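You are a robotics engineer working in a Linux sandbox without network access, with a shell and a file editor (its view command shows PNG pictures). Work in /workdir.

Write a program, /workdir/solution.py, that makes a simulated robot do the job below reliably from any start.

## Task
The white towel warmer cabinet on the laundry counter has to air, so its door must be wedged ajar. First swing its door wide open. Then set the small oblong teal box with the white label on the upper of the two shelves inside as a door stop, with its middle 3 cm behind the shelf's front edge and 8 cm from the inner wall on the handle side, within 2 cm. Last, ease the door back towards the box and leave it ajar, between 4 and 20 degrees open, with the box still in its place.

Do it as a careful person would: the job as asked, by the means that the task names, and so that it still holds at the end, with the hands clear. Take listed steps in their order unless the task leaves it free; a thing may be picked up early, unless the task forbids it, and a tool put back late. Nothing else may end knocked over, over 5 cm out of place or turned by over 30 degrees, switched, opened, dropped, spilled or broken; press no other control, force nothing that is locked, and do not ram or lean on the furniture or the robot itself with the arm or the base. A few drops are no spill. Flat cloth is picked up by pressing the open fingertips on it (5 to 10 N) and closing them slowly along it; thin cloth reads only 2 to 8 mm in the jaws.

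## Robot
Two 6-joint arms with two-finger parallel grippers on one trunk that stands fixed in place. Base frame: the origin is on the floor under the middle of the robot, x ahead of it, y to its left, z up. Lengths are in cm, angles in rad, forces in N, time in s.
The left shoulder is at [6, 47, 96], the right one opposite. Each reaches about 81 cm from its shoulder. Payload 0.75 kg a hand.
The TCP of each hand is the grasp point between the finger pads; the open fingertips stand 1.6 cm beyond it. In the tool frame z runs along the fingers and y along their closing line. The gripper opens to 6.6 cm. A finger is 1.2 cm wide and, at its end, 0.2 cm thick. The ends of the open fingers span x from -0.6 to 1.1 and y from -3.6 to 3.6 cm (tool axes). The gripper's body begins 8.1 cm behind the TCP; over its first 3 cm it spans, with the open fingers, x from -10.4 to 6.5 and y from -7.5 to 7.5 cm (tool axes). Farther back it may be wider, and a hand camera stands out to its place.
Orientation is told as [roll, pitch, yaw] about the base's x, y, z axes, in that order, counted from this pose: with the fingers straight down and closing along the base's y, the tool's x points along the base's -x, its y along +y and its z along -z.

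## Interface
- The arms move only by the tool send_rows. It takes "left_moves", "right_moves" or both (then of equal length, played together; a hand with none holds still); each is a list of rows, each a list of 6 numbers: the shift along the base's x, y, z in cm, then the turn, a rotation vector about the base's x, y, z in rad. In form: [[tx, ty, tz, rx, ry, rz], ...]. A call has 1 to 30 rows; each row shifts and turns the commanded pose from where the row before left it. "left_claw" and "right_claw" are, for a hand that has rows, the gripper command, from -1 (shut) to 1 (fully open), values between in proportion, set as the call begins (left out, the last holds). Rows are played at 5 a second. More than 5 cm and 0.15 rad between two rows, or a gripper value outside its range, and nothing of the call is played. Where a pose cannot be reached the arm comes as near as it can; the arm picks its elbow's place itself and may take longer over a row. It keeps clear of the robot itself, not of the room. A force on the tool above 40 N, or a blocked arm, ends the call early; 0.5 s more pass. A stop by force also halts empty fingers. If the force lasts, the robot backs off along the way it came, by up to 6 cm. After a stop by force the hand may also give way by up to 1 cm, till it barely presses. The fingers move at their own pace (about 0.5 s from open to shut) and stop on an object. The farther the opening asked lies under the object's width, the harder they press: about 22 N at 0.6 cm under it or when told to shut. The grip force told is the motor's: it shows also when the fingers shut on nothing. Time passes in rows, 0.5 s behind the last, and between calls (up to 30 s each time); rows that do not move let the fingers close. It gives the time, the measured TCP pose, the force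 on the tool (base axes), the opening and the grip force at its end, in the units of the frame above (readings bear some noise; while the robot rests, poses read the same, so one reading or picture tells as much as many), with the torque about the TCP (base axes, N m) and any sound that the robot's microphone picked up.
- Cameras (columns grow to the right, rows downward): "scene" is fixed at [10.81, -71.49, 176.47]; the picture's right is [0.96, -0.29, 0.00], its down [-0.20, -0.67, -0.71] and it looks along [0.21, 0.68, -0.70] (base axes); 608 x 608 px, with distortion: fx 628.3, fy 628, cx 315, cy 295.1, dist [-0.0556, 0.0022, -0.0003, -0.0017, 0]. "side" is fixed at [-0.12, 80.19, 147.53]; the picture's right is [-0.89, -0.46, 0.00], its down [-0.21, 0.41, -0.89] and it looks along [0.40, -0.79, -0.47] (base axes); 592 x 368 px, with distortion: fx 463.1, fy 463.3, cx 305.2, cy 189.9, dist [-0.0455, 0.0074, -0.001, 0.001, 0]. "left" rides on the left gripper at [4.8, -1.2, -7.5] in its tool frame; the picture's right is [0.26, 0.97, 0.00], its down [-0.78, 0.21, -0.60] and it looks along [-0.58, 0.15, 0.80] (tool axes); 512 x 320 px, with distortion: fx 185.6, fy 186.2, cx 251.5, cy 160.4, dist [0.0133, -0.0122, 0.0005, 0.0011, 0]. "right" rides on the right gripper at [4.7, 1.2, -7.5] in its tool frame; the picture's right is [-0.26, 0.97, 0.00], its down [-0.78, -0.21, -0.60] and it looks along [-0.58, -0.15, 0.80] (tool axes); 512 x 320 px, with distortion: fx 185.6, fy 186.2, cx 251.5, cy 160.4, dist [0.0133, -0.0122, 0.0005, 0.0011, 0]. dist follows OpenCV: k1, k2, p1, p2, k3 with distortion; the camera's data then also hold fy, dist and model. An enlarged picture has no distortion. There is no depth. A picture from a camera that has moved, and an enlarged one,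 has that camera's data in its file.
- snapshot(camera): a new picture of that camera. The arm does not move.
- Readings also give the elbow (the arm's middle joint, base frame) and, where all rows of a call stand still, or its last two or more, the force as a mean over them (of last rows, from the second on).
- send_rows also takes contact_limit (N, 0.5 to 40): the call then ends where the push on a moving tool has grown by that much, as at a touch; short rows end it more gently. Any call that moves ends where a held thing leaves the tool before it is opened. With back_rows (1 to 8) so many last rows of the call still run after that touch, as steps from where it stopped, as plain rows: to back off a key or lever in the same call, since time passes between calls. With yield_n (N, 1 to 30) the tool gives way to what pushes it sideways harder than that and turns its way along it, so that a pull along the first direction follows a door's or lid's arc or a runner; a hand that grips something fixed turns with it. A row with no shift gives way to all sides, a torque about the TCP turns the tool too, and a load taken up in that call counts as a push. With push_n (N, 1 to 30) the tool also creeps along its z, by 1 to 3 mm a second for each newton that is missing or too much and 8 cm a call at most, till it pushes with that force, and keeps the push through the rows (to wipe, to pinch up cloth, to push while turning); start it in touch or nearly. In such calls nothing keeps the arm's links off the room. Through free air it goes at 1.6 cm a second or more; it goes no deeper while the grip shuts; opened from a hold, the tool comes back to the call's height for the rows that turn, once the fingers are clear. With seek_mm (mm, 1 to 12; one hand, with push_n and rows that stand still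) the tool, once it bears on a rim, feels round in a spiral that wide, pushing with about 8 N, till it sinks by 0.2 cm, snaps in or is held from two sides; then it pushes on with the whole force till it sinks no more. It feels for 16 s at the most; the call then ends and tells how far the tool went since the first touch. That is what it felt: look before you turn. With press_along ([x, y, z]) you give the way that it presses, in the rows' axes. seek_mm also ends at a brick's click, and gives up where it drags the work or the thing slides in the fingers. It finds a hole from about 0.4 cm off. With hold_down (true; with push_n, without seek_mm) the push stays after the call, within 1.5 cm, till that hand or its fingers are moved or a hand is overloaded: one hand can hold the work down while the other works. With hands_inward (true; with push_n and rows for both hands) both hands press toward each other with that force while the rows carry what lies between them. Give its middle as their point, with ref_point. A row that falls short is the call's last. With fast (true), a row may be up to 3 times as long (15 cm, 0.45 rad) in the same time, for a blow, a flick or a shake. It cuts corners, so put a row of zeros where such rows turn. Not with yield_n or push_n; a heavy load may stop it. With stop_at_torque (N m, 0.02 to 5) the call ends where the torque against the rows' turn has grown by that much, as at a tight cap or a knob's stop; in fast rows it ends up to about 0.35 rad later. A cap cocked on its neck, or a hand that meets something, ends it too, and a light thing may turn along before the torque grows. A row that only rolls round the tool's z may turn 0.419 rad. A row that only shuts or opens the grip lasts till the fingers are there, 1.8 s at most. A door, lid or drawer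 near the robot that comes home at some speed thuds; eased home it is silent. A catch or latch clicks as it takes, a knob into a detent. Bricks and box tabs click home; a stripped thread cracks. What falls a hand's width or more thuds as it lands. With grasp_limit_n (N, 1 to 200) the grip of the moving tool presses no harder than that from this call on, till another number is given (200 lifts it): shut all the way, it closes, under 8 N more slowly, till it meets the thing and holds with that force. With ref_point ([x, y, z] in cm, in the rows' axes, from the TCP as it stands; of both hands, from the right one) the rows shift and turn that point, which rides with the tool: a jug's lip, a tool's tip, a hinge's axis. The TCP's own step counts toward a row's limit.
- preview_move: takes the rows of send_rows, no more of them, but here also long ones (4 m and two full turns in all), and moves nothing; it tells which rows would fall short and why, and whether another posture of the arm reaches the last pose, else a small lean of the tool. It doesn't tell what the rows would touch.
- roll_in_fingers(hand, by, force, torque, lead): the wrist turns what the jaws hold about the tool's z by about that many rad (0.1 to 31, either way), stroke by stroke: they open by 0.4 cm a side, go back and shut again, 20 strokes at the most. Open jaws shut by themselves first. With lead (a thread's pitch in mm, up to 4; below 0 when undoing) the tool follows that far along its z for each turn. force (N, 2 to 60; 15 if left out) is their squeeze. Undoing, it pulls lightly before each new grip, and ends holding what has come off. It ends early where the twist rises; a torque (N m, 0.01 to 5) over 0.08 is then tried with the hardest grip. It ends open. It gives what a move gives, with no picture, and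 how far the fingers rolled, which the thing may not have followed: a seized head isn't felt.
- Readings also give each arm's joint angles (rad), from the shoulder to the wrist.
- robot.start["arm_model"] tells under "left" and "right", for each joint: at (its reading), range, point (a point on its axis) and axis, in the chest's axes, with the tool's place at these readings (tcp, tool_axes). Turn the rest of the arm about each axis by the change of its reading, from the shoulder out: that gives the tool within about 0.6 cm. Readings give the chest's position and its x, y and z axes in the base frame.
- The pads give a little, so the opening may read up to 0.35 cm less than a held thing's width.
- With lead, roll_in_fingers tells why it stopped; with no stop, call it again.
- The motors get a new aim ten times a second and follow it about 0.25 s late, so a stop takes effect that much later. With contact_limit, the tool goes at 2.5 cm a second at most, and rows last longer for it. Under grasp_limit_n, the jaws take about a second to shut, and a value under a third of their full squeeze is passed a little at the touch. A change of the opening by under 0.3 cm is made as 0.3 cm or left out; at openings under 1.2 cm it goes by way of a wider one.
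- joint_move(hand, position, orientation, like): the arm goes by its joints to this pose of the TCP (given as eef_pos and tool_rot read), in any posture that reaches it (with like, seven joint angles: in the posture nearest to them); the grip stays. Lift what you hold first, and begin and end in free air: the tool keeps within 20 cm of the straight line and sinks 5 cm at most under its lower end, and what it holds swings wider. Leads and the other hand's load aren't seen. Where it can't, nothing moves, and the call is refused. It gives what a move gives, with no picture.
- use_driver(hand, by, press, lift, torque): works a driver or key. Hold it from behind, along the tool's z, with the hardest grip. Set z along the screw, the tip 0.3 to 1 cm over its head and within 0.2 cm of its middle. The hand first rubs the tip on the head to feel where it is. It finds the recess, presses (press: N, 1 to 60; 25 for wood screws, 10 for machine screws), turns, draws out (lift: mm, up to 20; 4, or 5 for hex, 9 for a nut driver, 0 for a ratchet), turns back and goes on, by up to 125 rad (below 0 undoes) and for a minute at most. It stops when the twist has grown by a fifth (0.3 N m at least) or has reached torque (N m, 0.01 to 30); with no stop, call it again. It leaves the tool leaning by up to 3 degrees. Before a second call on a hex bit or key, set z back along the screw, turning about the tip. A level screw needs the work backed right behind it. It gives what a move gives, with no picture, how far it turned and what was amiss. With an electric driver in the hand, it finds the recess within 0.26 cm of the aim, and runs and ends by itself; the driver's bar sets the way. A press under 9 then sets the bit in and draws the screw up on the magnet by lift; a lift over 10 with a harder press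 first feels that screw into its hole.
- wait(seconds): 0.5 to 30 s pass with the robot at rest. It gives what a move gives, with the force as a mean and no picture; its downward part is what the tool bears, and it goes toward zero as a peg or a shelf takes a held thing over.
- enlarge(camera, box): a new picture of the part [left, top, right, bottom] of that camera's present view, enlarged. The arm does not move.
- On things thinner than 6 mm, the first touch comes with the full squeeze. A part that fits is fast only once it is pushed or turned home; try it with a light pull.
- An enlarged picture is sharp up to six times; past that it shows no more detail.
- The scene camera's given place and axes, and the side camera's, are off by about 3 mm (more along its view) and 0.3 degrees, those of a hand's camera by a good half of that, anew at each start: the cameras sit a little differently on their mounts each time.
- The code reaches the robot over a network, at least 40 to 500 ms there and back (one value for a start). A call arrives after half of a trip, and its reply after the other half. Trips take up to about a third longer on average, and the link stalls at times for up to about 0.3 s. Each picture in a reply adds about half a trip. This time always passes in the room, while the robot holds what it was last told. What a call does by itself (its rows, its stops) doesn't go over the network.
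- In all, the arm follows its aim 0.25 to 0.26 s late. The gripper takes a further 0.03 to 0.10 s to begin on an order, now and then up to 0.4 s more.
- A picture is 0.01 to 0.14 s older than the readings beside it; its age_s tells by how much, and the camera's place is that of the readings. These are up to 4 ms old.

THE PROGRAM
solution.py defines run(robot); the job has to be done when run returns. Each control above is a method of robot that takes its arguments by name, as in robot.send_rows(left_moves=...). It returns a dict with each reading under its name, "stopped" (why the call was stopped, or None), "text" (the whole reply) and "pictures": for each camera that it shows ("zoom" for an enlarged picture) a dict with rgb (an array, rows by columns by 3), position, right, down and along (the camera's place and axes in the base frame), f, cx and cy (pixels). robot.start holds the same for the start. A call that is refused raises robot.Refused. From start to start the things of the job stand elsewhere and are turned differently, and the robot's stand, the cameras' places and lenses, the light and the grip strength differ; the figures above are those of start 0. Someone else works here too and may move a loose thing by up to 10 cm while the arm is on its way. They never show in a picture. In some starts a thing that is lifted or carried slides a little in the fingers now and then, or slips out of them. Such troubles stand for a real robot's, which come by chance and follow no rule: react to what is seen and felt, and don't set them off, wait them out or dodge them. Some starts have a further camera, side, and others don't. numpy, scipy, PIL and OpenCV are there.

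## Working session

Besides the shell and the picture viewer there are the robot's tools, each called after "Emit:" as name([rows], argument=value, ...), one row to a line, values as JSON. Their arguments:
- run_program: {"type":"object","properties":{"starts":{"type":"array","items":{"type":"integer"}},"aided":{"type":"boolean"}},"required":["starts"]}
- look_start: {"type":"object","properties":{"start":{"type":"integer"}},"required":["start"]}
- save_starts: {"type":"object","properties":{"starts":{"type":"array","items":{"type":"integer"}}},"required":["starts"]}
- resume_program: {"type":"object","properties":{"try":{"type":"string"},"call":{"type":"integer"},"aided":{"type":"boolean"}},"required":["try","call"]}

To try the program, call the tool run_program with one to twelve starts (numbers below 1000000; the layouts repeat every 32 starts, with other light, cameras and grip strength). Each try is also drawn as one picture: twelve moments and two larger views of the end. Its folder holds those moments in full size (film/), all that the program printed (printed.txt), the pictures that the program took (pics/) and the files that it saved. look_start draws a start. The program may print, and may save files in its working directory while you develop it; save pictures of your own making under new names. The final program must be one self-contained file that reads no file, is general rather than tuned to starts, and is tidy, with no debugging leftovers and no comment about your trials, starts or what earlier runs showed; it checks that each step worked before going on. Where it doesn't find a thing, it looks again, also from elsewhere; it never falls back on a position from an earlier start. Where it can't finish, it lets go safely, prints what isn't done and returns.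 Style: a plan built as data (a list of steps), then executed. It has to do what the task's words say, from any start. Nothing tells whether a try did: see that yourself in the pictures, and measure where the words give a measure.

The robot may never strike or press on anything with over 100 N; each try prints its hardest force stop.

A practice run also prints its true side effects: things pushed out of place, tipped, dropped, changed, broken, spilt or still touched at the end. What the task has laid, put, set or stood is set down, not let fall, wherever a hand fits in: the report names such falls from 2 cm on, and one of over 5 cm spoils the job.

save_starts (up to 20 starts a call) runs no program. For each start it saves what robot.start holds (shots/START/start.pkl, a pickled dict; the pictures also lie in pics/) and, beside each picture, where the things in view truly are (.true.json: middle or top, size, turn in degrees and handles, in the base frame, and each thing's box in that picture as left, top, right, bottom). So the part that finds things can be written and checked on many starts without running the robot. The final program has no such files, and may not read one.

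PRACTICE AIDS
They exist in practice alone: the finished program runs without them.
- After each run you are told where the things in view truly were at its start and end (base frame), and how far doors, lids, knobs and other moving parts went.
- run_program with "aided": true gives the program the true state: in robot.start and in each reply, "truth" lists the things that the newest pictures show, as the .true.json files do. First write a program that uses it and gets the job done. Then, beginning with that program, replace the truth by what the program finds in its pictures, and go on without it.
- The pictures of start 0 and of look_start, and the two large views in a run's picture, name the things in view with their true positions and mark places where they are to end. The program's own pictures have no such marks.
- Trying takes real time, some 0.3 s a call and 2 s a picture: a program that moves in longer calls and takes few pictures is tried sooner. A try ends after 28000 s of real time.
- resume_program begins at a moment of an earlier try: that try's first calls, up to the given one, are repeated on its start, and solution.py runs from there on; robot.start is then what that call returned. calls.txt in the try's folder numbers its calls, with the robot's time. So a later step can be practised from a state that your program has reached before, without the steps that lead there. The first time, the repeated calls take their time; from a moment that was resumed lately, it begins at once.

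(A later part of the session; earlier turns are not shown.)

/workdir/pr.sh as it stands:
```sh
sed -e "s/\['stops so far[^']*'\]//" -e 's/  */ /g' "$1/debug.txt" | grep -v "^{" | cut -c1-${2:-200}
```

```bash
cd /workdir && ls && ls runs | tail -20 && wc -l src/*.py && sh pr.sh runs/027_start2021 200 | head -120
```

```text
build.sh
dev.py
ed.py
hd.py
lib.py
mkdev.sh
mklib.sh
mont.py
o1.py
o2.py
o3.py
o4.py
o5.py
o6.py
o7.py
o8.py
pics
pr.sh
rstat.py
runs
shots
show.py
showlog.py
sim.py
solution.py
src
src_bak1
src_bak2
start0
summ.py
t1.py
t10.py
t11.py
t12.py
t13.py
t14.py
t15.py
t16.py
t17.py
t18.py
t19.py
t2.py
t20.py
t3.py
t4.py
t5.py
t6.py
t7.py
t8.py
t9.py
v
vis.py
025_start2040
025_start2041
025_start2042
025_start2043
025_start2044
025_start2045
025_start2046
025_start2047
026_start2016
026_start2017
026_start2018
026_start2027
026_start2038
026_start2044
027_start2018
027_start2021
027_start2024
027_start2027
027_start2033
027_start2038
   46 src/a_head.py
   88 src/b_geom.py
  157 src/c_arm.py
  226 src/d_plan.py
  416 src/e_see.py
  124 src/f_rig.py
  412 src/g_job.py
   69 src/x_dev.py
   23 src/x_drop.py
   73 src/x_exp.py
   34 src/x_held.py
   21 src/x_slide.py
 1689 total
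 cabinet [60.42 45.11] -0.52 merit 230 lead 230 [59.9, 44.8, 98.0]
done: find the cabinet
 #3 t6 l 9 [ 43.1 7.3 113.3] F [-11 19 -10] w 6.59 0.0 [ 1. 0.4 1. -0.7 1.4 1. ] 
 look #4 [-0.26 0.34 -0.45] [-0.9 0.3 -0.4] merit 121
 #5 t8 l 4 [ 47.8 6.5 110. ] F [-14 19 -9] w 6.59 0.1 [ 1. 0.5 0.9 -0.7 1.3 1. ] 
 look #6 [-0.31 0.29 0.29] [-0.4 0. -0.6] merit 95
 #7 t11 l 4 [ 51.7 6.7 106.2] F [-17 20 -7] w 6.59 0.1 [ 0.9 0.6 0.9 -0.7 1.2 1. ] 
 look #8 [-0.41 0.18 -0.29] [-0.3 -1.5 -0.5] merit 69
 #9 t13 l 3 [ 54.3 6.4 103.8] F [-18 20 -6] w 6.59 0.1 [ 0.9 0.7 0.8 -0.6 1.2 1. ] 
 #10 t15 l 4 [ 56.6 6.5 101.4] F [-20 21 -5] w 6.59 0.1 [ 0.8 0.7 0.8 -0.6 1.1 1. ] 
 #11 t17 l 6 [ 56.7 6.5 101.4] F [ 7 -12 12] w 0.8 33.4 [ 0.8 0.8 0.8 -0.6 1.1 1. ] 
 #12 t20 l 11 [ 51.9 7.2 101.4] F [ 13 -18 9] w 0.8 32.5 [ 0.9 0.5 1.2 -0.7 0.9 1. ] 
 #13 t24 l 15 [ 35.9 14.8 101.3] F [ 7 -14 2] w 0.8 32.7 [ 0.9 -0.1 2.1 -0.5 0.5 0.6] 
 #14 t28 l 15 [ 25. 28.7 101.1] F [ 9 -12 -1] w 0.8 32.7 [ 0.4 -0.7 2.5 0.6 0.8 -1. ] 
 #15 t31 l 6 [ 24.9 28.8 101.1] F [-1 2 -2] w 6.59 0.0 [ 0.4 -0.7 2.5 0.6 0.8 -1. ] 
 #16 t34 l 8 [ 23. 33.4 106.7] F [ 2 -4 -10] w 6.59 0.0 [ 0.1 -0.9 2.4 0.7 1.2 -1.1] 
 door #18 60.0 lead 69 expected 60.1 true 60.6
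done: pull the door open by its handle
 plan push 3.5 left [ 39. 111.5 0.6] [ 50. 90. -90.] 96
 #19 t39 l 6 [ 23. 33.4 107. ] F [ 1 -2 -8] w 0.0 23.3 [ 0.1 -0.9 2.4 0.7 1.2 -1.1] 
 #20 t43 l 16 [ 28.6 24.9 121.9] F [ -7 5 -13] w 0.0 22.8 [ 0.6 -0.4 1.5 0.3 1.5 1. ] 
 #21 t47 l 15 [ 32.2 17.5 112.1] F [-4 7 -3] w 0.0 23.7 [ 0.9 0.2 1.1 -0. 1.9 2.5] 
 #22 t51 l 16 [ 24.9 29. 111.5] F [ 9 -10 8] w 0.0 22.9 [ 0.8 -0.3 1.7 -0. 1.8 2.3] 
 #23 t55 l 16 [ 21.8 43. 112. ] F [ 7 -4 7] w 0.0 22.8 [ 0.3 -0.6 1.9 -0. 1.9 1.8] 
 door #25 93.5 lead 68 expected 92.9 true 94.3
 #26 t58 l 3 [ 21.2 44.5 111.9] F [ 6 -2 4] w 0.0 22.8 [ 0.2 -0.6 1.9 -0. 1.9 1.7] 
 #27 t60 l 5 [ 21.2 40. 113.2] F [-7 5 -9] w 0.0 23.1 [ 0.4 -0.6 1.9 -0. 1.9 1.9] 
 door #29 95.5 lead 91 expected 96.0 true 96.7
done: swing the door wide open
 #30 t66 l 17 [ 44.4 14.2 109.4] F [-10 13 -6] w 0.0 22.9 [ 1. 0.1 1.5 -0.8 1.1 1.2] 
 #31 t69 l 6 [ 44.5 14.2 109.5] F [ 2 -5 2] w 6.59 0.1 [ 1. 0.1 1.5 -0.8 1.1 1.2] 
 look #32 [0.28 0.11 0.23] [-0.2 0.4 0.1] merit 120
 door #34 95.5 lead 108 expected 95.5 true 96.7
done: look into the open cabinet
 door #36 95.5 lead 98 expected 95.5 true 96.7
 search box #36 (array([44.81, -3.15, 83.75]), 5, 0) merit 18 ([45.7, -3.4, 83.7], -90.0, 0)
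 #37 t78 l 6 [ 36.7 2.6 104. ] F [-11 23 -11] w 6.59 0.0 [ 1.1 0.5 0.9 -0.4 1.5 1.1] 
 look #38 [-0.19 0.1 0.28] [0. 0.2 0. ] merit 105
 door #40 96.0 lead 104 expected 95.5 true 96.7
 search box #40 (array([45.84, -3.14, 83.37]), -2, 0) merit 193 ([45.7, -3.4, 83.7], -90.0, 0)
done: find the box
 plan pick 2.1 left [-3.6 -0. -0.2] dip 35
 #41 t86 l 6 [31.2 -3. 92.3] F [ 2 -5 5] w 6.59 0.0 [ 1.4 0.6 1.4 -1.1 1.1 1.9] 
 look #42 [0.28 0.15 0.25] [0.1 0.4 0.2] merit 102
 box #42 [46.28 -2.97 83.45] yaw -0.7 pitch -0.2 merit 86 traced 1.00 ([45.7, -3.4, 83.7], -90.0, 0)
 #43 t89 l 6 [35.4 -3.2 88. ] F [-7 19 3] w 6.59 0.1 [ 1.3 0.8 1.3 -1.1 1.1 1.9] 
 look #44 [0.09 0.22 0.35] [-0. 0.7 -0. ] merit 90
 box #44 [46.25 -2.96 83.62] yaw -0.7 pitch -0.5 merit 69 traced 1.00 ([45.7, -3.4, 83.7], -90.0, 0)
 #45 t92 l 4 [38.4 -3.6 86.8] F [-7 20 4] w 6.59 0.0 [ 1.3 0.8 1.2 -1.1 1.1 1.8] 
 look #46 [-0.08 0.22 0.04] [ 0. 0.9 -0.2] merit 76
 box #46 [46.18 -2.92 83.72] yaw -0.6 pitch -0.4 merit 58 traced 0.99 ([45.7, -3.4, 83.7], -90.0, 0)
 #47 t96 l 5 [40.5 -3.7 85.4] F [-9 20 4] w 6.59 0.1 [ 1.2 0.9 1.2 -1.1 1. 1.8] 
 #48 t97 l 5 [42.9 -3.7 83.7] F [-9 21 6] w 6.59 0.0 [ 1.2 1. 1.1 -1.2 1. 1.8] 
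 #49 t100 l 6 [42.9 -3.8 83.7] F [-8 19 6] w 5.54 32.6 [ 1.2 1. 1.1 -1.2 1. 1.8] 
 held #50 [-3.49 0. -0.37] dip 34.9 -> [46.14 -3.08 83.85] yaw -0.7 pitch -0.4 merit 23 ([45.8, -3.6, 83.8], -89.0, 0)
 #51 t102 l 5 [42.7 -3.5 84.7] F [ 0 2 -10] w 5.54 32.9 [ 1.2 0.9 1.1 -1.1 1. 1.7] 
 held #52 [-3.53 -0. -0.32] dip 35.0 -> [45.97 -2.81 84.74] yaw -0.9 pitch 0.7 merit 59 ([45.6, -3.3, 84.7], -90.0, 2)
done: pick up the box
 #53 t105 l 7 [43.1 -3.7 91.1] F [ 1 -1 -8] w 5.54 33.1 [ 1.2 0.8 1. -1.1 1.1 1.6] 
 #54 t108 l 8 [43.1 -3.7 91.3] F [ 2 -5 -8] w 5.6 3.4 [ 1.2 0.8 1. -1.1 1.1 1.6] 
 #55 t110 l 6 [43.1 -3.7 91.4] F [ 2 -3 -8] w 5.54 31.0 [ 1.2 0.8 1. -1.1 1.1 1.6] 
HOOK swing [42.8 -3. 91.2] [43.6, -3.6, 87.6] 114 5.54
 #57 t113 l 12 [ 51. 13.3 106.8] F [ 14 -16 1] w 5.54 31.2 [ 0.8 0.3 1.5 -0.9 0.8 1.2] 
 #58 t114 l 2 [ 50.6 14.2 106. ] F [ 14 -16 1] w 5.54 30.7 [ 0.8 0.2 1.5 -0.9 0.8 1.2] 
 held #59 [-6.09 -0. -1.57] dip 35.0 -> [ 56.28 14.27 107.38] yaw -5.1 pitch 0.4 merit 14 ([50.9, 14.3, 102.2], -95.0, 115)
 held #60 [-5.88 -0. -1.49] dip 35.2 -> [ 56.06 14.29 107.32] yaw -5.1 pitch 0.2 merit 13 ([50.8, 14.3, 102.2], -95.0, 115)
 #61 t120 l 10 [42.3 1.4 95.8] F [-7 19 -1] w 5.54 30.8 [ 1.2 0.6 1.4 -1.1 1. 1.7] 
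 #62 t124 l 13 [42.6 0.6 91. ] F [0 0 0] w 5.54 31.2 [ 1.2 0.7 1.4 -1.3 1. 1.9] ["stopped in row 9 (left hand): the force on the tool changed by as much as was asked; the commanded pose now lies on th
 #63 t126 l 6 [42.6 0.6 90.9] F [-1 4 -1] w 6.59 0.2 [ 1.2 0.7 1.4 -1.3 1. 1.9] 
 #64 t129 l 10 [35.2 0.5 94.6] F [ 7 -19 -4] w 6.59 0.1 [ 1.3 0.6 1.5 -1.2 1.1 1.9] 
did not work: set the box on the upper shelf
 door #66 95.5 lead 104 expected 96.0 true 96.7
 search box #66 (array([40.45, 0.91, 86.46]), -66, -90) merit 96 ([40.4, 0.8, 86.5], -91.0, 90)
done: find the box
 plan pick 2.5 left [-3. -0. -0.2] dip 30
 #67 t137 l 16 [ 35.8 1.7 101.8] F [-6 16 -6] w 6.59 0.0 [ 1.2 0.5 1.2 -0.8 1.3 -0.1] 
 #68 t141 l 16 [ 33.7 0.7 103.4] F [-10 24 -10] w 6.59 0.0 [ 1.2 0.5 1. -0.5 1.5 -1.9] 
 look #69 [ 0.13 -0.02 0.05] [-0.1 -0.6 -0.2] merit 2
 box #69 [40.42 1.49 85.86] yaw 83.4 pitch 89.3 merit 75 traced 1.00 ([40.4, 0.8, 86.5], -91.0, 90)
 #70 t144 l 7 [36.2 0.9 97.5] F [ 1 -5 6] w 6.59 0.1 [ 1.2 0.5 1.2 -0.5 1.3 -1.9] 
 look #71 [ 0.27 -0.06 0.17] [ 0.1 -1. 0. ] merit 2
 box #71 [40.38 1.44 85.8 ] yaw 108.0 pitch 89.1 merit 65 traced 1.00 ([40.4, 0.8, 86.5], -91.0, 90)
 #72 t147 l 4 [37.8 0.8 94.2] F [ 1 -4 7] w 6.59 0.2 [ 1.1 0.6 1.2 -0.5 1.2 -1.9] 
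 look #73 [ 0.03 -0.11 0.01] [-0.2 -0.1 -0.2] merit 1
 box #73 [40.4 1.5 85.72] yaw 110.8 pitch 89.1 merit 46 traced 1.00 ([40.4, 0.8, 86.5], -91.0, 90)
 #74 t151 l 6 [39.4 1.2 91.1] F [-6 10 2] w 6.59 0.1 [ 1.1 0.7 1.2 -0.5 1.1 -1.9] 
 #75 t153 l 5 [40.9 0.9 88.7] F [-10 17 2] w 6.59 0.1 [ 1.1 0.7 1.2 -0.5 1.1 -1.9] 
 #76 t155 l 6 [41. 0.8 88.8] F [-9 16 1] w 5.54 32.6 [ 1.1 0.7 1.2 -0.5 1.1 -1.9] 
 held #77 [-2.51 -0. -0.43] dip 29.9 -> [40.24 1.37 86.3 ] yaw 115.8 pitch 89.2 merit 29 ([40.5, 0.7, 86.5], -91.0, 90)
 #78 t157 l 5 [40.9 1. 90.3] F [-3 6 -8] w 5.54 33.0 [ 1.1 0.7 1.1 -0.5 1.2 -1.9] 
 held #79 [-2.5 -0. -0.45] dip 29.9 -> [40.08 1.63 87.74] yaw 117.3 pitch 86.9 merit 60 ([40.3, 1.0, 88.1], -91.0, 91)
done: pick up the box
 #80 t160 l 3 [41.1 0.8 88.8] F [ 11 -23 -1] w 5.54 32.6 [ 1.1 0.7 1.2 -0.5 1.1 -1.9] 
 #81 t162 l 6 [41.1 0.9 88.7] F [ 12 -22 -2] w 6.59 0.2 [ 1.1 0.7 1.2 -0.5 1.1 -1.9] 
 #82 t163 l 2 [39.9 0.9 88.4] F [ 13 -23 -2] w 6.59 0.1 [ 1.1 0.7 1.2 -0.6 1.1 -1.9] 
 #83 t164 l 1 [39.4 0.9 88.4] F [ 12 -23 -2] w 6.59 0.0 [ 1.1 0.7 1.2 -0.6 1.1 -1.8] 
 #84 t167 l 6 [39.3 0.9 88.4] F [ 10 -21 -1] w 5.54 32.3 [ 1.1 0.7 1.2 -0.6 1.1 -1.8] 
 #85 t168 l 4 [39.3 0.7 91.4] F [ -1 1 -10] w 5.54 32.7 [ 1.1 0.7 1.2 -0.5 1.2 -1.9] 
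HOOK slide [38.9 1.3 91.4] [40.4, 0.7, 89.6] 91 5.54
 #87 t172 l 14 [44.8 4.2 96.8] F [ 11 -21 -2] w 5.54 32.8 [ 1. 0.6 1.2 -0.7 1.1 -0.8] 
 #88 t176 l 14 [ 49.2 8.4 102.3] F [ 12 -19 -1] w 5.54 33.4 [ 1. 0.5 1.3 -0.9 1.1 0.3] 
 #89 t179 l 13 [ 52.2 13.1 106.5] F [ 13 -19 1] w 5.54 32.6 [ 0.9 0.4 1.4 -1. 1. 1.3] 
 #90 t181 l 3 [ 51.6 13.8 105.8] F [ 13 -18 0] w 5.54 33.2 [ 0.9 0.3 1.5 -1.1 0.8 1.4] 
 held #91 [-2.1 0. 1.25] dip 30.6 -> [ 53.28 14.42 104.22] yaw -0.5 pitch -0.4 merit 38 ([53.2, 14.0, 104.2], 91.0, 179)
 #92 t183 l 2 [ 51.8 13.8 106.7] F [ 0 1 -10] w 5.54 33.1 [ 0.9 0.3 1.5 -1.1 0.9 1.4] 
 #93 t187 l 14 [ 64.7 14.1 109. ] F [-24 19 -10] w 5.54 33.4 [ 0.7 0.6 0.8 -0.8 0.9 1. ] 
 held #94 [-2.11 0. 1.31] dip 30.6 -> [ 66.59 14.49 107.62] yaw -0.3 pitch -1.0 merit 37 ([66.4, 14.2, 107.5], 91.0, 178)
 #95 t189 l 2 [ 65.2 13.9 107.1] F [-24 19 -9] w 5.54 34.0 [ 0.7 0.7 0.8 -0.8 0.9 0.9] 
 #96 t190 l 2 [ 65.4 13.9 106.6] F [ 4 -4 7] w 5.54 33.1 [ 0.7 0.7 0.8 -0.8 0.9 1. ] 
 held #97 [-2.1 0. 1.32] dip 30.3 -> [ 67.26 14.38 105.3 ] yaw 0.0 pitch -0.2 merit 34 ([67.1, 14.0, 105.2], 91.0, 179)
 #98 t193 l 1 [ 65.3 13.8 105. ] F [10 -9 6] w 5.54 32.8 [ 0.7 0.7 0.9 -0.8 0.8 1. ] 
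 #99 t194 l 1 [ 65.2 13.8 105. ] F [-3 4 -4] w 5.54 32.7 [ 0.7 0.7 0.9 -0.8 0.8 1. ] 
 #100 t195 l 1 [ 65.2 13.8 105.3] F [-6 6 -5] w 5.54 33.1 [ 0.7 0.7 0.9 -0.8 0.8 1. ] 
 #101 t196 l 1 [ 65.3 13.8 104.9] F [ 22 -20 6] w 5.54 33.2 [ 0.7 0.7 0.9 -0.9 0.8 1. ] 
 #102 t199 l 6 [ 65.3 13.8 105. ] F [-10 8 -4] w 6.59 0.2 [ 0.7 0.7 0.9 -0.9 0.8 1. ] 
 #103 t202 l 10 [ 57.9 13.4 109.3] F [ 18 -18 3] w 6.59 0.1 [ 0.8 0.4 1.2 -0.9 0.9 1.1] 
done: set the box on the upper shelf
done: have the door wide open
 #104 t204 l 6 [ 44.2 13.7 110.6] F [ 11 -15 4] w 6.59 0.1 [ 1. 0.1 1.5 -0.9 1.1 1.3] 
 look #105 [ 0.19 -0.01 -0.1 ] [-0. -0.2 0. ] merit 121
```

```bash
cd /workdir && cat src/g_job.py
```

```text
# ---------------------------------------------------------------- the steps

class Job:
    """What is known of the things, and the steps. Each step tells whether it was seen to work."""

    def __init__(self, robot):
        self.rig = Rig(robot)
        self.arms, self.rng = self.rig.arms, self.rig.rng
        self.cabinet, self.angle = None, 0.0
        self.box, self.hand, self.grasp, self.marks = None, None, None, None
        self.tolerance = 1.2

    def blocks(self, counter=CLUTTER):
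        """What the arms keep clear of; unless told otherwise, also of what may lie on the counter."""
        return room_blocks(self.cabinet, (BODY, counter)) + door_blocks(self.cabinet, self.angle)

    def screens(self):
        """What may hide the box from a camera."""
        return room_blocks(self.cabinet, (*CASING, SILL)) + door_blocks(self.cabinet, self.angle)[:1]

    def look(self, hand):
        """A view from the hand. The cabinet in it tells where the hand truly is."""
        arm, tool, view = self.arms[hand], self.rig.tool(hand), self.rig.view(hand)
        seen, merit = fit_tool(view, tool, self.cabinet, self.angle, 0.55 if arm.sightings else 1.1, self.rng)
        if merit > 50:
            arm.calibrate(self.rig.joints(hand), seen, min(merit / 100, 1.2))
            view.frame = self.rig.tool(hand) @ inv(tool) @ view.frame
        return view

    def look_at_door(self, expected, *hand_views):
        """Sees how far the door is open; tells whether the pictures show it plainly."""
        self.angle, lead = fit_door([*self.rig.fixed_views(), *hand_views], self.cabinet, expected)
        return lead > DOOR_LEAD

    def get_clear(self, hand, keep_off, distance):
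        """Folds the arm away if it is nearer than the distance to the blocks in keep_off."""
        arm, q, other = self.arms[hand], self.rig.joints(hand), OTHER[hand]
        if arm.gaps(q, JAW_OPEN, keep_off, False).min() > distance:
            return True
        blocks = self.blocks() + self.arms[other].blocks(self.rig.joints(other))
        return self.rig.travel(hand, plan_rest(arm, q, blocks, keep_off), self.blocks())

    def make_way(self, hand, tools, goal=None):
        """Gets the other arm clear of these poses of the hand, and of the door's sweep to a goal."""
        arm = self.arms[hand]
        busy = [block for q in arm.solve(np.array(tools))[0] for block in arm.blocks(q)]
        if goal is not None:
            busy += [block for a in np.linspace(self.angle, goal, 14) for block in door_blocks(self.cabinet, a)]
        return self.get_clear(OTHER[hand], busy, 5)

    def find_cabinet(self):
        """Finds the cabinet and trims the fixed cameras to it; else draws the hands in for a new look."""
        views = self.rig.fixed_views()
        place, merit, lead = search_cabinet(views, self.rng)
        if merit < SURE or lead < 25:
            place, merit, lead = search_cabinet(views + [self.rig.view(hand) for hand in HANDS], self.rng)
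        if merit < SURE or lead < 25:
            for hand, arm in self.arms.items():
                self.rig.follow(hand, [arm.links(self.rig.joints(hand) + (0, -0.15, 0.1, 0, 0, 0))[2]], 1.5)
            return False
        self.cabinet = on_floor(place)
        for camera, view in zip(self.rig.trims, views):
            own = climb(cabinet_judge([view]), place, (0.7, 0.7, 0.5, 0.7 * DEG), (1.7, 1.2), self.rng)[0]
            self.rig.trims[camera] = self.cabinet @ inv(on_floor(own))
        return True

    def take_handle(self, hand, target):
        """Comes up to the handle, looking on the way, and grips it."""
        rig = self.rig
        rig.grip(hand, JAW_OPEN)
        stations = np.array([backed(target, d) for d in (18, 12, 7)])
        stations = stations[rate(self.arms[hand], stations, JAW_OPEN, self.blocks())[0] > 0]
        if not len(stations) or not rig.travel(hand, stations[0], self.blocks()):
            return False
        for station in [*stations[1:], backed(target, 3.5)]:
            self.look(hand)
            if not rig.follow(hand, [station], 1.5):
                return False
        return (rig.follow(hand, [target], 1.0) and rig.settle(hand, target)
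                and 0.4 < rig.grip(hand, 0.0) < 1.8)

    def pull_door(self, limit):
        """Pulls the door by its handle towards an angle, as far as one grasp allows."""
        rig, start = self.rig, self.angle
        angles = np.linspace(start, limit, int((limit - start) / (5 * DEG)) + 2)
        plans = plan_pull(self.arms, self.cabinet, angles, room_blocks(self.cabinet, (BODY, CLUTTER)))
        reach = max(range(1, len(angles)), key=lambda k: min(plans[k][0], GOOD - 0.2) + 0.4 * angles[k])
        margin, hand, grasp = plans[reach]
        way = door_frame(self.cabinet, angles[:reach + 1]) @ grasp
        if margin < SAFE or not self.make_way(hand, [backed(way[0], 15), *way[::3]], angles[reach]):
            return
        expected = start
        if self.take_handle(hand, way[0]):
            grasp = inv(door_frame(self.cabinet, start)) @ rig.tool(hand)
            handle = inv(grasp) @ np.r_[HANDLE, 1]
            for end, step in ((min(start + 8 * DEG, angles[reach]), 0.5), (angles[reach], 1.2)):
                grasp = inv(door_frame(self.cabinet, expected)) @ rig.tool(hand)
                went = rig.follow(hand, door_frame(self.cabinet, np.linspace(expected, end, 9)[1:]) @ grasp, step)
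                x, y = (inv(self.cabinet) @ rig.tool(hand) @ handle)[:2]
                expected = wrap(np.arctan2(HANDLE[1], HANDLE[0]) - np.arctan2(y, x))
                if not went or rig.opening(hand) < 0.4:
                    break
        rig.grip(hand, JAW_OPEN)
        if box_distance(rig.tool(hand)[:3, 3], *door_blocks(self.cabinet, expected)[1]) < 4:
            rig.draw_back(hand, 7)
        self.look_at_door(expected)

    def push_door(self, goal):
        """Pushes the door with the shut fingers towards an angle, as far as one hand reaches."""
        rig, start, opening_it = self.rig, self.angle, goal > self.angle
        margin, hand, style, end = plan_push(self.arms, self.cabinet, start, goal,
                                             room_blocks(self.cabinet, (BODY, CLUTTER)))
        onward = 1 if opening_it else -1

        def way(*angles):
            return [push_poses(self.arms[hand], self.cabinet, a, style[None], opening_it)[0] for a in angles]

        waiting, felt = start - onward * LEAD_IN, end - onward * 3 * DEG
        if margin < SAFE / 2 or not self.make_way(hand, way(*np.linspace(waiting, end, 6)), end):
            return
        rig.grip(hand, 0.0)
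        if not rig.travel(hand, *way(waiting), self.blocks()):
            self.look_at_door(start)
            return
        went = rig.follow(hand, way(*np.linspace(waiting, felt, 20)[1:]), 0.9)
        sweep = np.linspace(waiting, end + onward * LEAD_IN, 120)
        felt = sweep[np.argmin([apart(rig.tool(hand), tool) for tool in way(*sweep)])]
        self.look_at_door(max(felt, start) if opening_it else min(felt, start))
        rest = np.clip(onward * (end - self.angle), 0, 5 * DEG) * onward
        if went and end == goal and rig.follow(hand, way(*np.linspace(felt, felt + rest, 4)[1:]), 0.6):
            felt, self.angle = felt + rest, self.angle + rest
        rig.follow(hand, shifted(way(*np.linspace(felt, felt - onward * LEAD_IN, 4)[1:]), (0, 0, 1.5)), 1.2)
        self.look_at_door(self.angle)

    def unlatch(self):
        """Opens the door far enough for a hand to get behind it."""
        if self.angle < 30 * DEG:
            self.pull_door(60 * DEG)
        return self.angle > 22 * DEG

    def is_wide(self):
        return self.angle > WIDE - 4 * DEG

    def swing_wide(self):
        if not self.is_wide():
            self.push_door(WIDE)
        return self.is_wide()

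    def look_from(self, lookout):
        """A hand's view from a lookout, or None if no hand gets there."""
        margin, hand, tool = plan_look(self.arms, self.cabinet, lookout, self.blocks())
        if margin < 0 or not self.make_way(hand, [tool]) or not self.rig.travel(hand, tool, self.blocks()):
            return None
        self.rig.grip(hand, JAW_OPEN)
        return self.look(hand)

    def check_open(self):
        """Looks in from close by, which also shows where the hand truly is in front of the shelf."""
        view = self.look_from(SHELF_LOOKOUT)
        return view is not None and self.look_at_door(self.angle, view) and self.is_wide()

    def find_box(self):
        """Looks with the fixed cameras, then with a hand from one place after another."""
        for lookout in [None] + BOX_LOOKOUTS:
            views = [self.look_from(lookout)] if lookout else []
            if None not in views:
                views += self.rig.fixed_views()
                self.angle = fit_door(views, self.cabinet, self.angle)[0]
                self.box, merit = search_box(views, self.cabinet, self.screens(), self.rng)
                if merit > SURE:
                    return True
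        return False

    def track_box(self, view, doubt):
        """Looks whether the box still is about where it was, and places it better."""
        box = sight_box(view, self.box, doubt * DEG, self.screens(), self.rng)
        if box is not None:
            self.box = box
        return box is not None

    def come_round_box(self, hand, grasp):
        """Brings the open fingers round the box, looking before each move."""
        rig = self.rig
        entry = next((d for d in np.arange(3, 9, 0.25)
                      if box_distance(apply(grasp, (0.25, 0, 1.6 - d)), np.eye(4), BOX) > 1.5), 9)
        for distance, doubt in ((entry + 3, 2), (entry, 1), (entry, 0.4), (entry, 0.4), (entry, 0.4)):
            if not self.track_box(self.look(hand), doubt):
                return False
            off = change(grasp, inv(self.box) @ backed(rig.tool(hand), -entry))
            if (np.abs(off) < (1.2, 0.25, 1.2, 4 * DEG, 4 * DEG, 4 * DEG)).all():
                break
            if not rig.follow(hand, [backed(self.box @ grasp, distance)], 1.0):
                return False
        return all(rig.follow(hand, [backed(self.box @ grasp, distance)], 0.6) for distance in (entry / 2, 0))

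    def view_of_load(self):
        """A view from the hand that holds the box, placed in the tool's frame."""
        view = self.rig.view(self.hand)
        view.frame = inv(self.rig.tool(self.hand)) @ view.frame
        return view

    def hold(self, hand, grasp):
        """Notes which hand has the box, if any, and how."""
        self.hand, self.grasp = hand, grasp
        for arm in self.arms.values():
            arm.load = [(*apply(inv(grasp), (x, 0, 0)), 3.6) for x in (-3, 0, 3)] if arm.hand == hand else []

    def feels_box(self):
        """Whether a hand still has the box between its fingers."""
        if self.hand and abs(self.rig.opening(self.hand) - BOX_SIZE[1]) > 0.9:
            self.hold(None, None)
        return self.hand is not None

    def check_grasp(self):
        """Whether the box is felt and seen in the hand; notes how it lies there. A slide has to show clearly."""
        if not self.feels_box():
            return False
        grasp, merit = fit_grasp(self.view_of_load(), self.marks, self.grasp, 4.0, 40 * DEG, self.rng)
        seen = merit > (SEEN if apart(grasp, self.grasp) < 1.0 else CLEAR)
        if seen:
            self.hold(self.hand, grasp)
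        return seen

    def held_well(self):
        """Whether the pads lie on the box's sides rather than on their edges."""
        return box_distance(self.grasp[:3, 3], np.eye(4), BOX) < -1.1

    def pick_box(self):
        """Grips the box and lifts it; draws back if it isn't where it was seen."""
        rig = self.rig
        margin, hand, self.box, grasp = plan_pick(self.arms, self.cabinet, self.angle, self.box)
        stations = np.array([backed(self.box @ grasp, d) for d in (14, 11, 9)])
        blocks = self.blocks(COUNTER) + [(self.box, BOX)]
        if margin < SAFE / 2 or not self.make_way(hand, [stations[0], self.box @ grasp]):
            return False
        rig.grip(hand, JAW_OPEN)
        station = stations[np.argmax(np.minimum(rate(self.arms[hand], stations, JAW_OPEN, blocks)[0], 2))]
        if not rig.travel(hand, station, blocks):
            return False
        if self.come_round_box(hand, grasp) and abs(rig.grip(hand, 0.0) - BOX_SIZE[1]) < 0.6:
            return self.lift_box(hand)
        rig.grip(hand, JAW_OPEN)
        rig.follow(hand, [station], 1.2)
        return False

    def lift_box(self, hand):
        """Learns how the gripped box looks and lifts it; puts it back if it then hangs by its edge."""
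        tool = self.rig.tool(hand)
        self.hold(hand, squared(inv(self.box) @ tool))
        view = self.view_of_load()
        outline_marks = box_marks(apply(self.grasp, view.frame[:3, 3]))
        self.hold(hand, fit_grasp(view, outline_marks, self.grasp, 1.5, DEG, self.rng)[0])
        self.marks = learn_marks(view, inv(self.grasp))
        self.rig.follow(hand, [shifted(tool, shift) for shift in way_out(self.cabinet, self.box)], 1.0)
        seen = self.check_grasp()
        if seen and self.held_well():
            return True
        if seen:
            self.set_down(self.box[None])
        self.put_away()
        return False

    def set_down(self, boxes):
        """Sets the held box down in the best of the poses, lets go and draws the hand back."""
        rig, hand, planned = self.rig, self.hand, self.grasp
        (margin,), (box,) = plan_set_down(self.arms[hand], self.cabinet, self.angle, planned[None], boxes)
        *near, far = way_out(self.cabinet, box)
        outside = shifted(box, far) @ planned

        def still_fit():
            return self.check_grasp() and (apart(planned, self.grasp) < 1.0 or self.held_well() and rate_handling(
                self.arms[hand], self.cabinet, self.angle, box, self.grasp[None])[0] > 0)

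        def reach(shift):
            target = shifted(box, shift) @ self.grasp
            went = rig.follow(hand, [target], 1.0) or apart(rig.tool(hand), target) < 1.5
            return went and still_fit() and (rig.settle(hand, shifted(box, shift) @ self.grasp, 0.5)
                                             or apart(rig.tool(hand), box @ self.grasp) < 1.2)

        if not (margin > SAFE / 2 and self.make_way(hand, [box @ planned, outside])
                and rig.travel(hand, outside, self.blocks(COUNTER), 2.0) and rig.settle(hand, outside, 0.6)
                and still_fit() and rig.settle(hand, shifted(box, far) @ self.grasp, 0.8)):
            return False
        if not all(reach(shift) for shift in [*near, (0, 0, 0.9)]):
            rig.follow(hand, [shifted(rig.tool(hand), (0, 0, 1.5)), outside], 1.0)
            return False
        rig.settle(hand, shifted(box, (0, 0, -0.3)) @ self.grasp, 0.45, 2)
        self.let_go()
        return True

    def let_go(self):
        hand, self.box = self.hand, self.rig.tool(self.hand) @ inv(self.grasp)
        self.hold(None, None)
        self.rig.grip(hand, JAW_OPEN)
        self.rig.draw_back(hand, 9)

    def put_away(self):
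        """Frees the hand of the box without letting it fall: on the counter by sight, or else by feel."""
        def height():
            return self.rig.tool(self.hand)[2, 3] - COUNTER_Z

        if self.check_grasp():
            self.set_down(resting_poses(self.cabinet, COUNTER_PLACES))
        if self.feels_box() and height() > 15:
            box = plan_set_down(self.arms[self.hand], self.cabinet, self.angle, self.grasp[None],
                                resting_poses(self.cabinet, COUNTER_PLACES))[1][0]
            self.rig.travel(self.hand, shifted(box @ self.grasp, (0, 0, 11)), self.blocks(COUNTER), 2.0)
        if self.feels_box():
            rows = np.tile([0, 0, -1.0, 0, 0, 0], (int(np.clip(height() - 1, 1, 30)), 1))
            self.rig.send(self.hand, rows, contact_limit=20)
            self.let_go()

    def place_box(self):
        """Sets the box on the shelf; if this grasp won't do for that, lays it down for a new one."""
        placed = self.set_down(resting_poses(self.cabinet, [BOX_GOAL]))
        self.put_away()
        return placed

    def keep_open(self):
        return self.unlatch() and self.swing_wide()

    def box_in_place(self, view, doubt, tolerance):
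        """Whether the view shows the box at its goal, with one end sticking out towards the door."""
        if view is None or not self.track_box(view, doubt):
            return False
        seen = inv(self.cabinet) @ self.box
        off = seen[:3, 3] - BOX_GOAL
        return np.linalg.norm(off[:2]) < tolerance and abs(off[2]) < tolerance and abs(seen[0, 0]) > 0.85

    def check_box(self):
        """Measures the box's place; once it has been set anew, more of what the task allows will do."""
        placed = self.box_in_place(self.look_from(SHELF_LOOKOUT), 2, self.tolerance)
        self.tolerance = 1.6
        return placed

    def is_ajar(self):
        return abs(self.angle - AJAR) < 5 * DEG

    def ease_door(self):
        """Pushes the door back gently, or pulls it if it has gone too far."""
        self.look_at_door(self.angle)
        for _ in range(2):
            if self.is_ajar():
                break
            move = self.push_door if self.angle > AJAR else self.pull_door
            move(AJAR)
        return self.is_ajar()

    def check_gap(self):
        """Looks in past the door's edge: the door has to be ajar and the box still in its place."""
        view = self.look_from(GAP_LOOKOUT)
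        return (view is not None and self.look_at_door(self.angle, view) and self.is_ajar()
                and self.box_in_place(view, 0.3, 2.0))

    def clear_hands(self):
        """Takes the hands away from the cabinet and looks at the door once more."""
        for hand in HANDS:
            if not self.get_clear(hand, [(self.cabinet, BODY)] + door_blocks(self.cabinet, self.angle), 10):
                return False
        self.look_at_door(self.angle)
        return self.is_ajar()

    def give_up(self):
        """Lays down what is held and takes the hands away."""
        self.put_away()
        if self.cabinet is not None:
            self.clear_hands()


# ---------------------------------------------------------------- the plan

# A step that fails sends the plan back to the step whose act is named under back, until its tries are spent.
Step = namedtuple("Step", "name act tries back")

PLAN = [
    Step("find the cabinet", Job.find_cabinet, 3, Job.find_cabinet),
    Step("pull the door open by its handle", Job.unlatch, 4, Job.unlatch),
    Step("swing the door wide open", Job.swing_wide, 5, Job.unlatch),
    Step("look into the open cabinet", Job.check_open, 4, Job.unlatch),
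    Step("find the box", Job.find_box, 2, Job.find_box),
    Step("pick up the box", Job.pick_box, 8, Job.find_box),
    Step("set the box on the upper shelf", Job.place_box, 6, Job.find_box),
    Step("have the door wide open", Job.keep_open, 4, Job.keep_open),
    Step("check the box's place", Job.check_box, 4, Job.find_box),
    Step("ease the door back until it is ajar", Job.ease_door, 3, Job.ease_door),
    Step("check the door and the box through the gap", Job.check_gap, 2, Job.keep_open),
    Step("clear the hands", Job.clear_hands, 3, Job.ease_door),
]


def attempt(robot, act, job):
    """Whether the act worked; one that breaks off at a refused call or a failed calculation has not."""
    try:
        return bool(act(job))
    except (robot.Refused, ValueError) as error:
        print("broke off:", error)
        return False


def run(robot):
    job, acts = Job(robot), [step.act for step in PLAN]
    index, failures = 0, [0] * len(PLAN)
    while index < len(PLAN):
        step = PLAN[index]
        worked = attempt(robot, step.act, job)
        print("done:" if worked else "did not work:", step.name)
        failures[index] += not worked
        if failures[index] == step.tries:
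            attempt(robot, Job.give_up, job)
            print("NOT DONE:", "; ".join(step.name for step in PLAN[index:]))
            return
        index = index + 1 if worked else acts.index(step.back)
```

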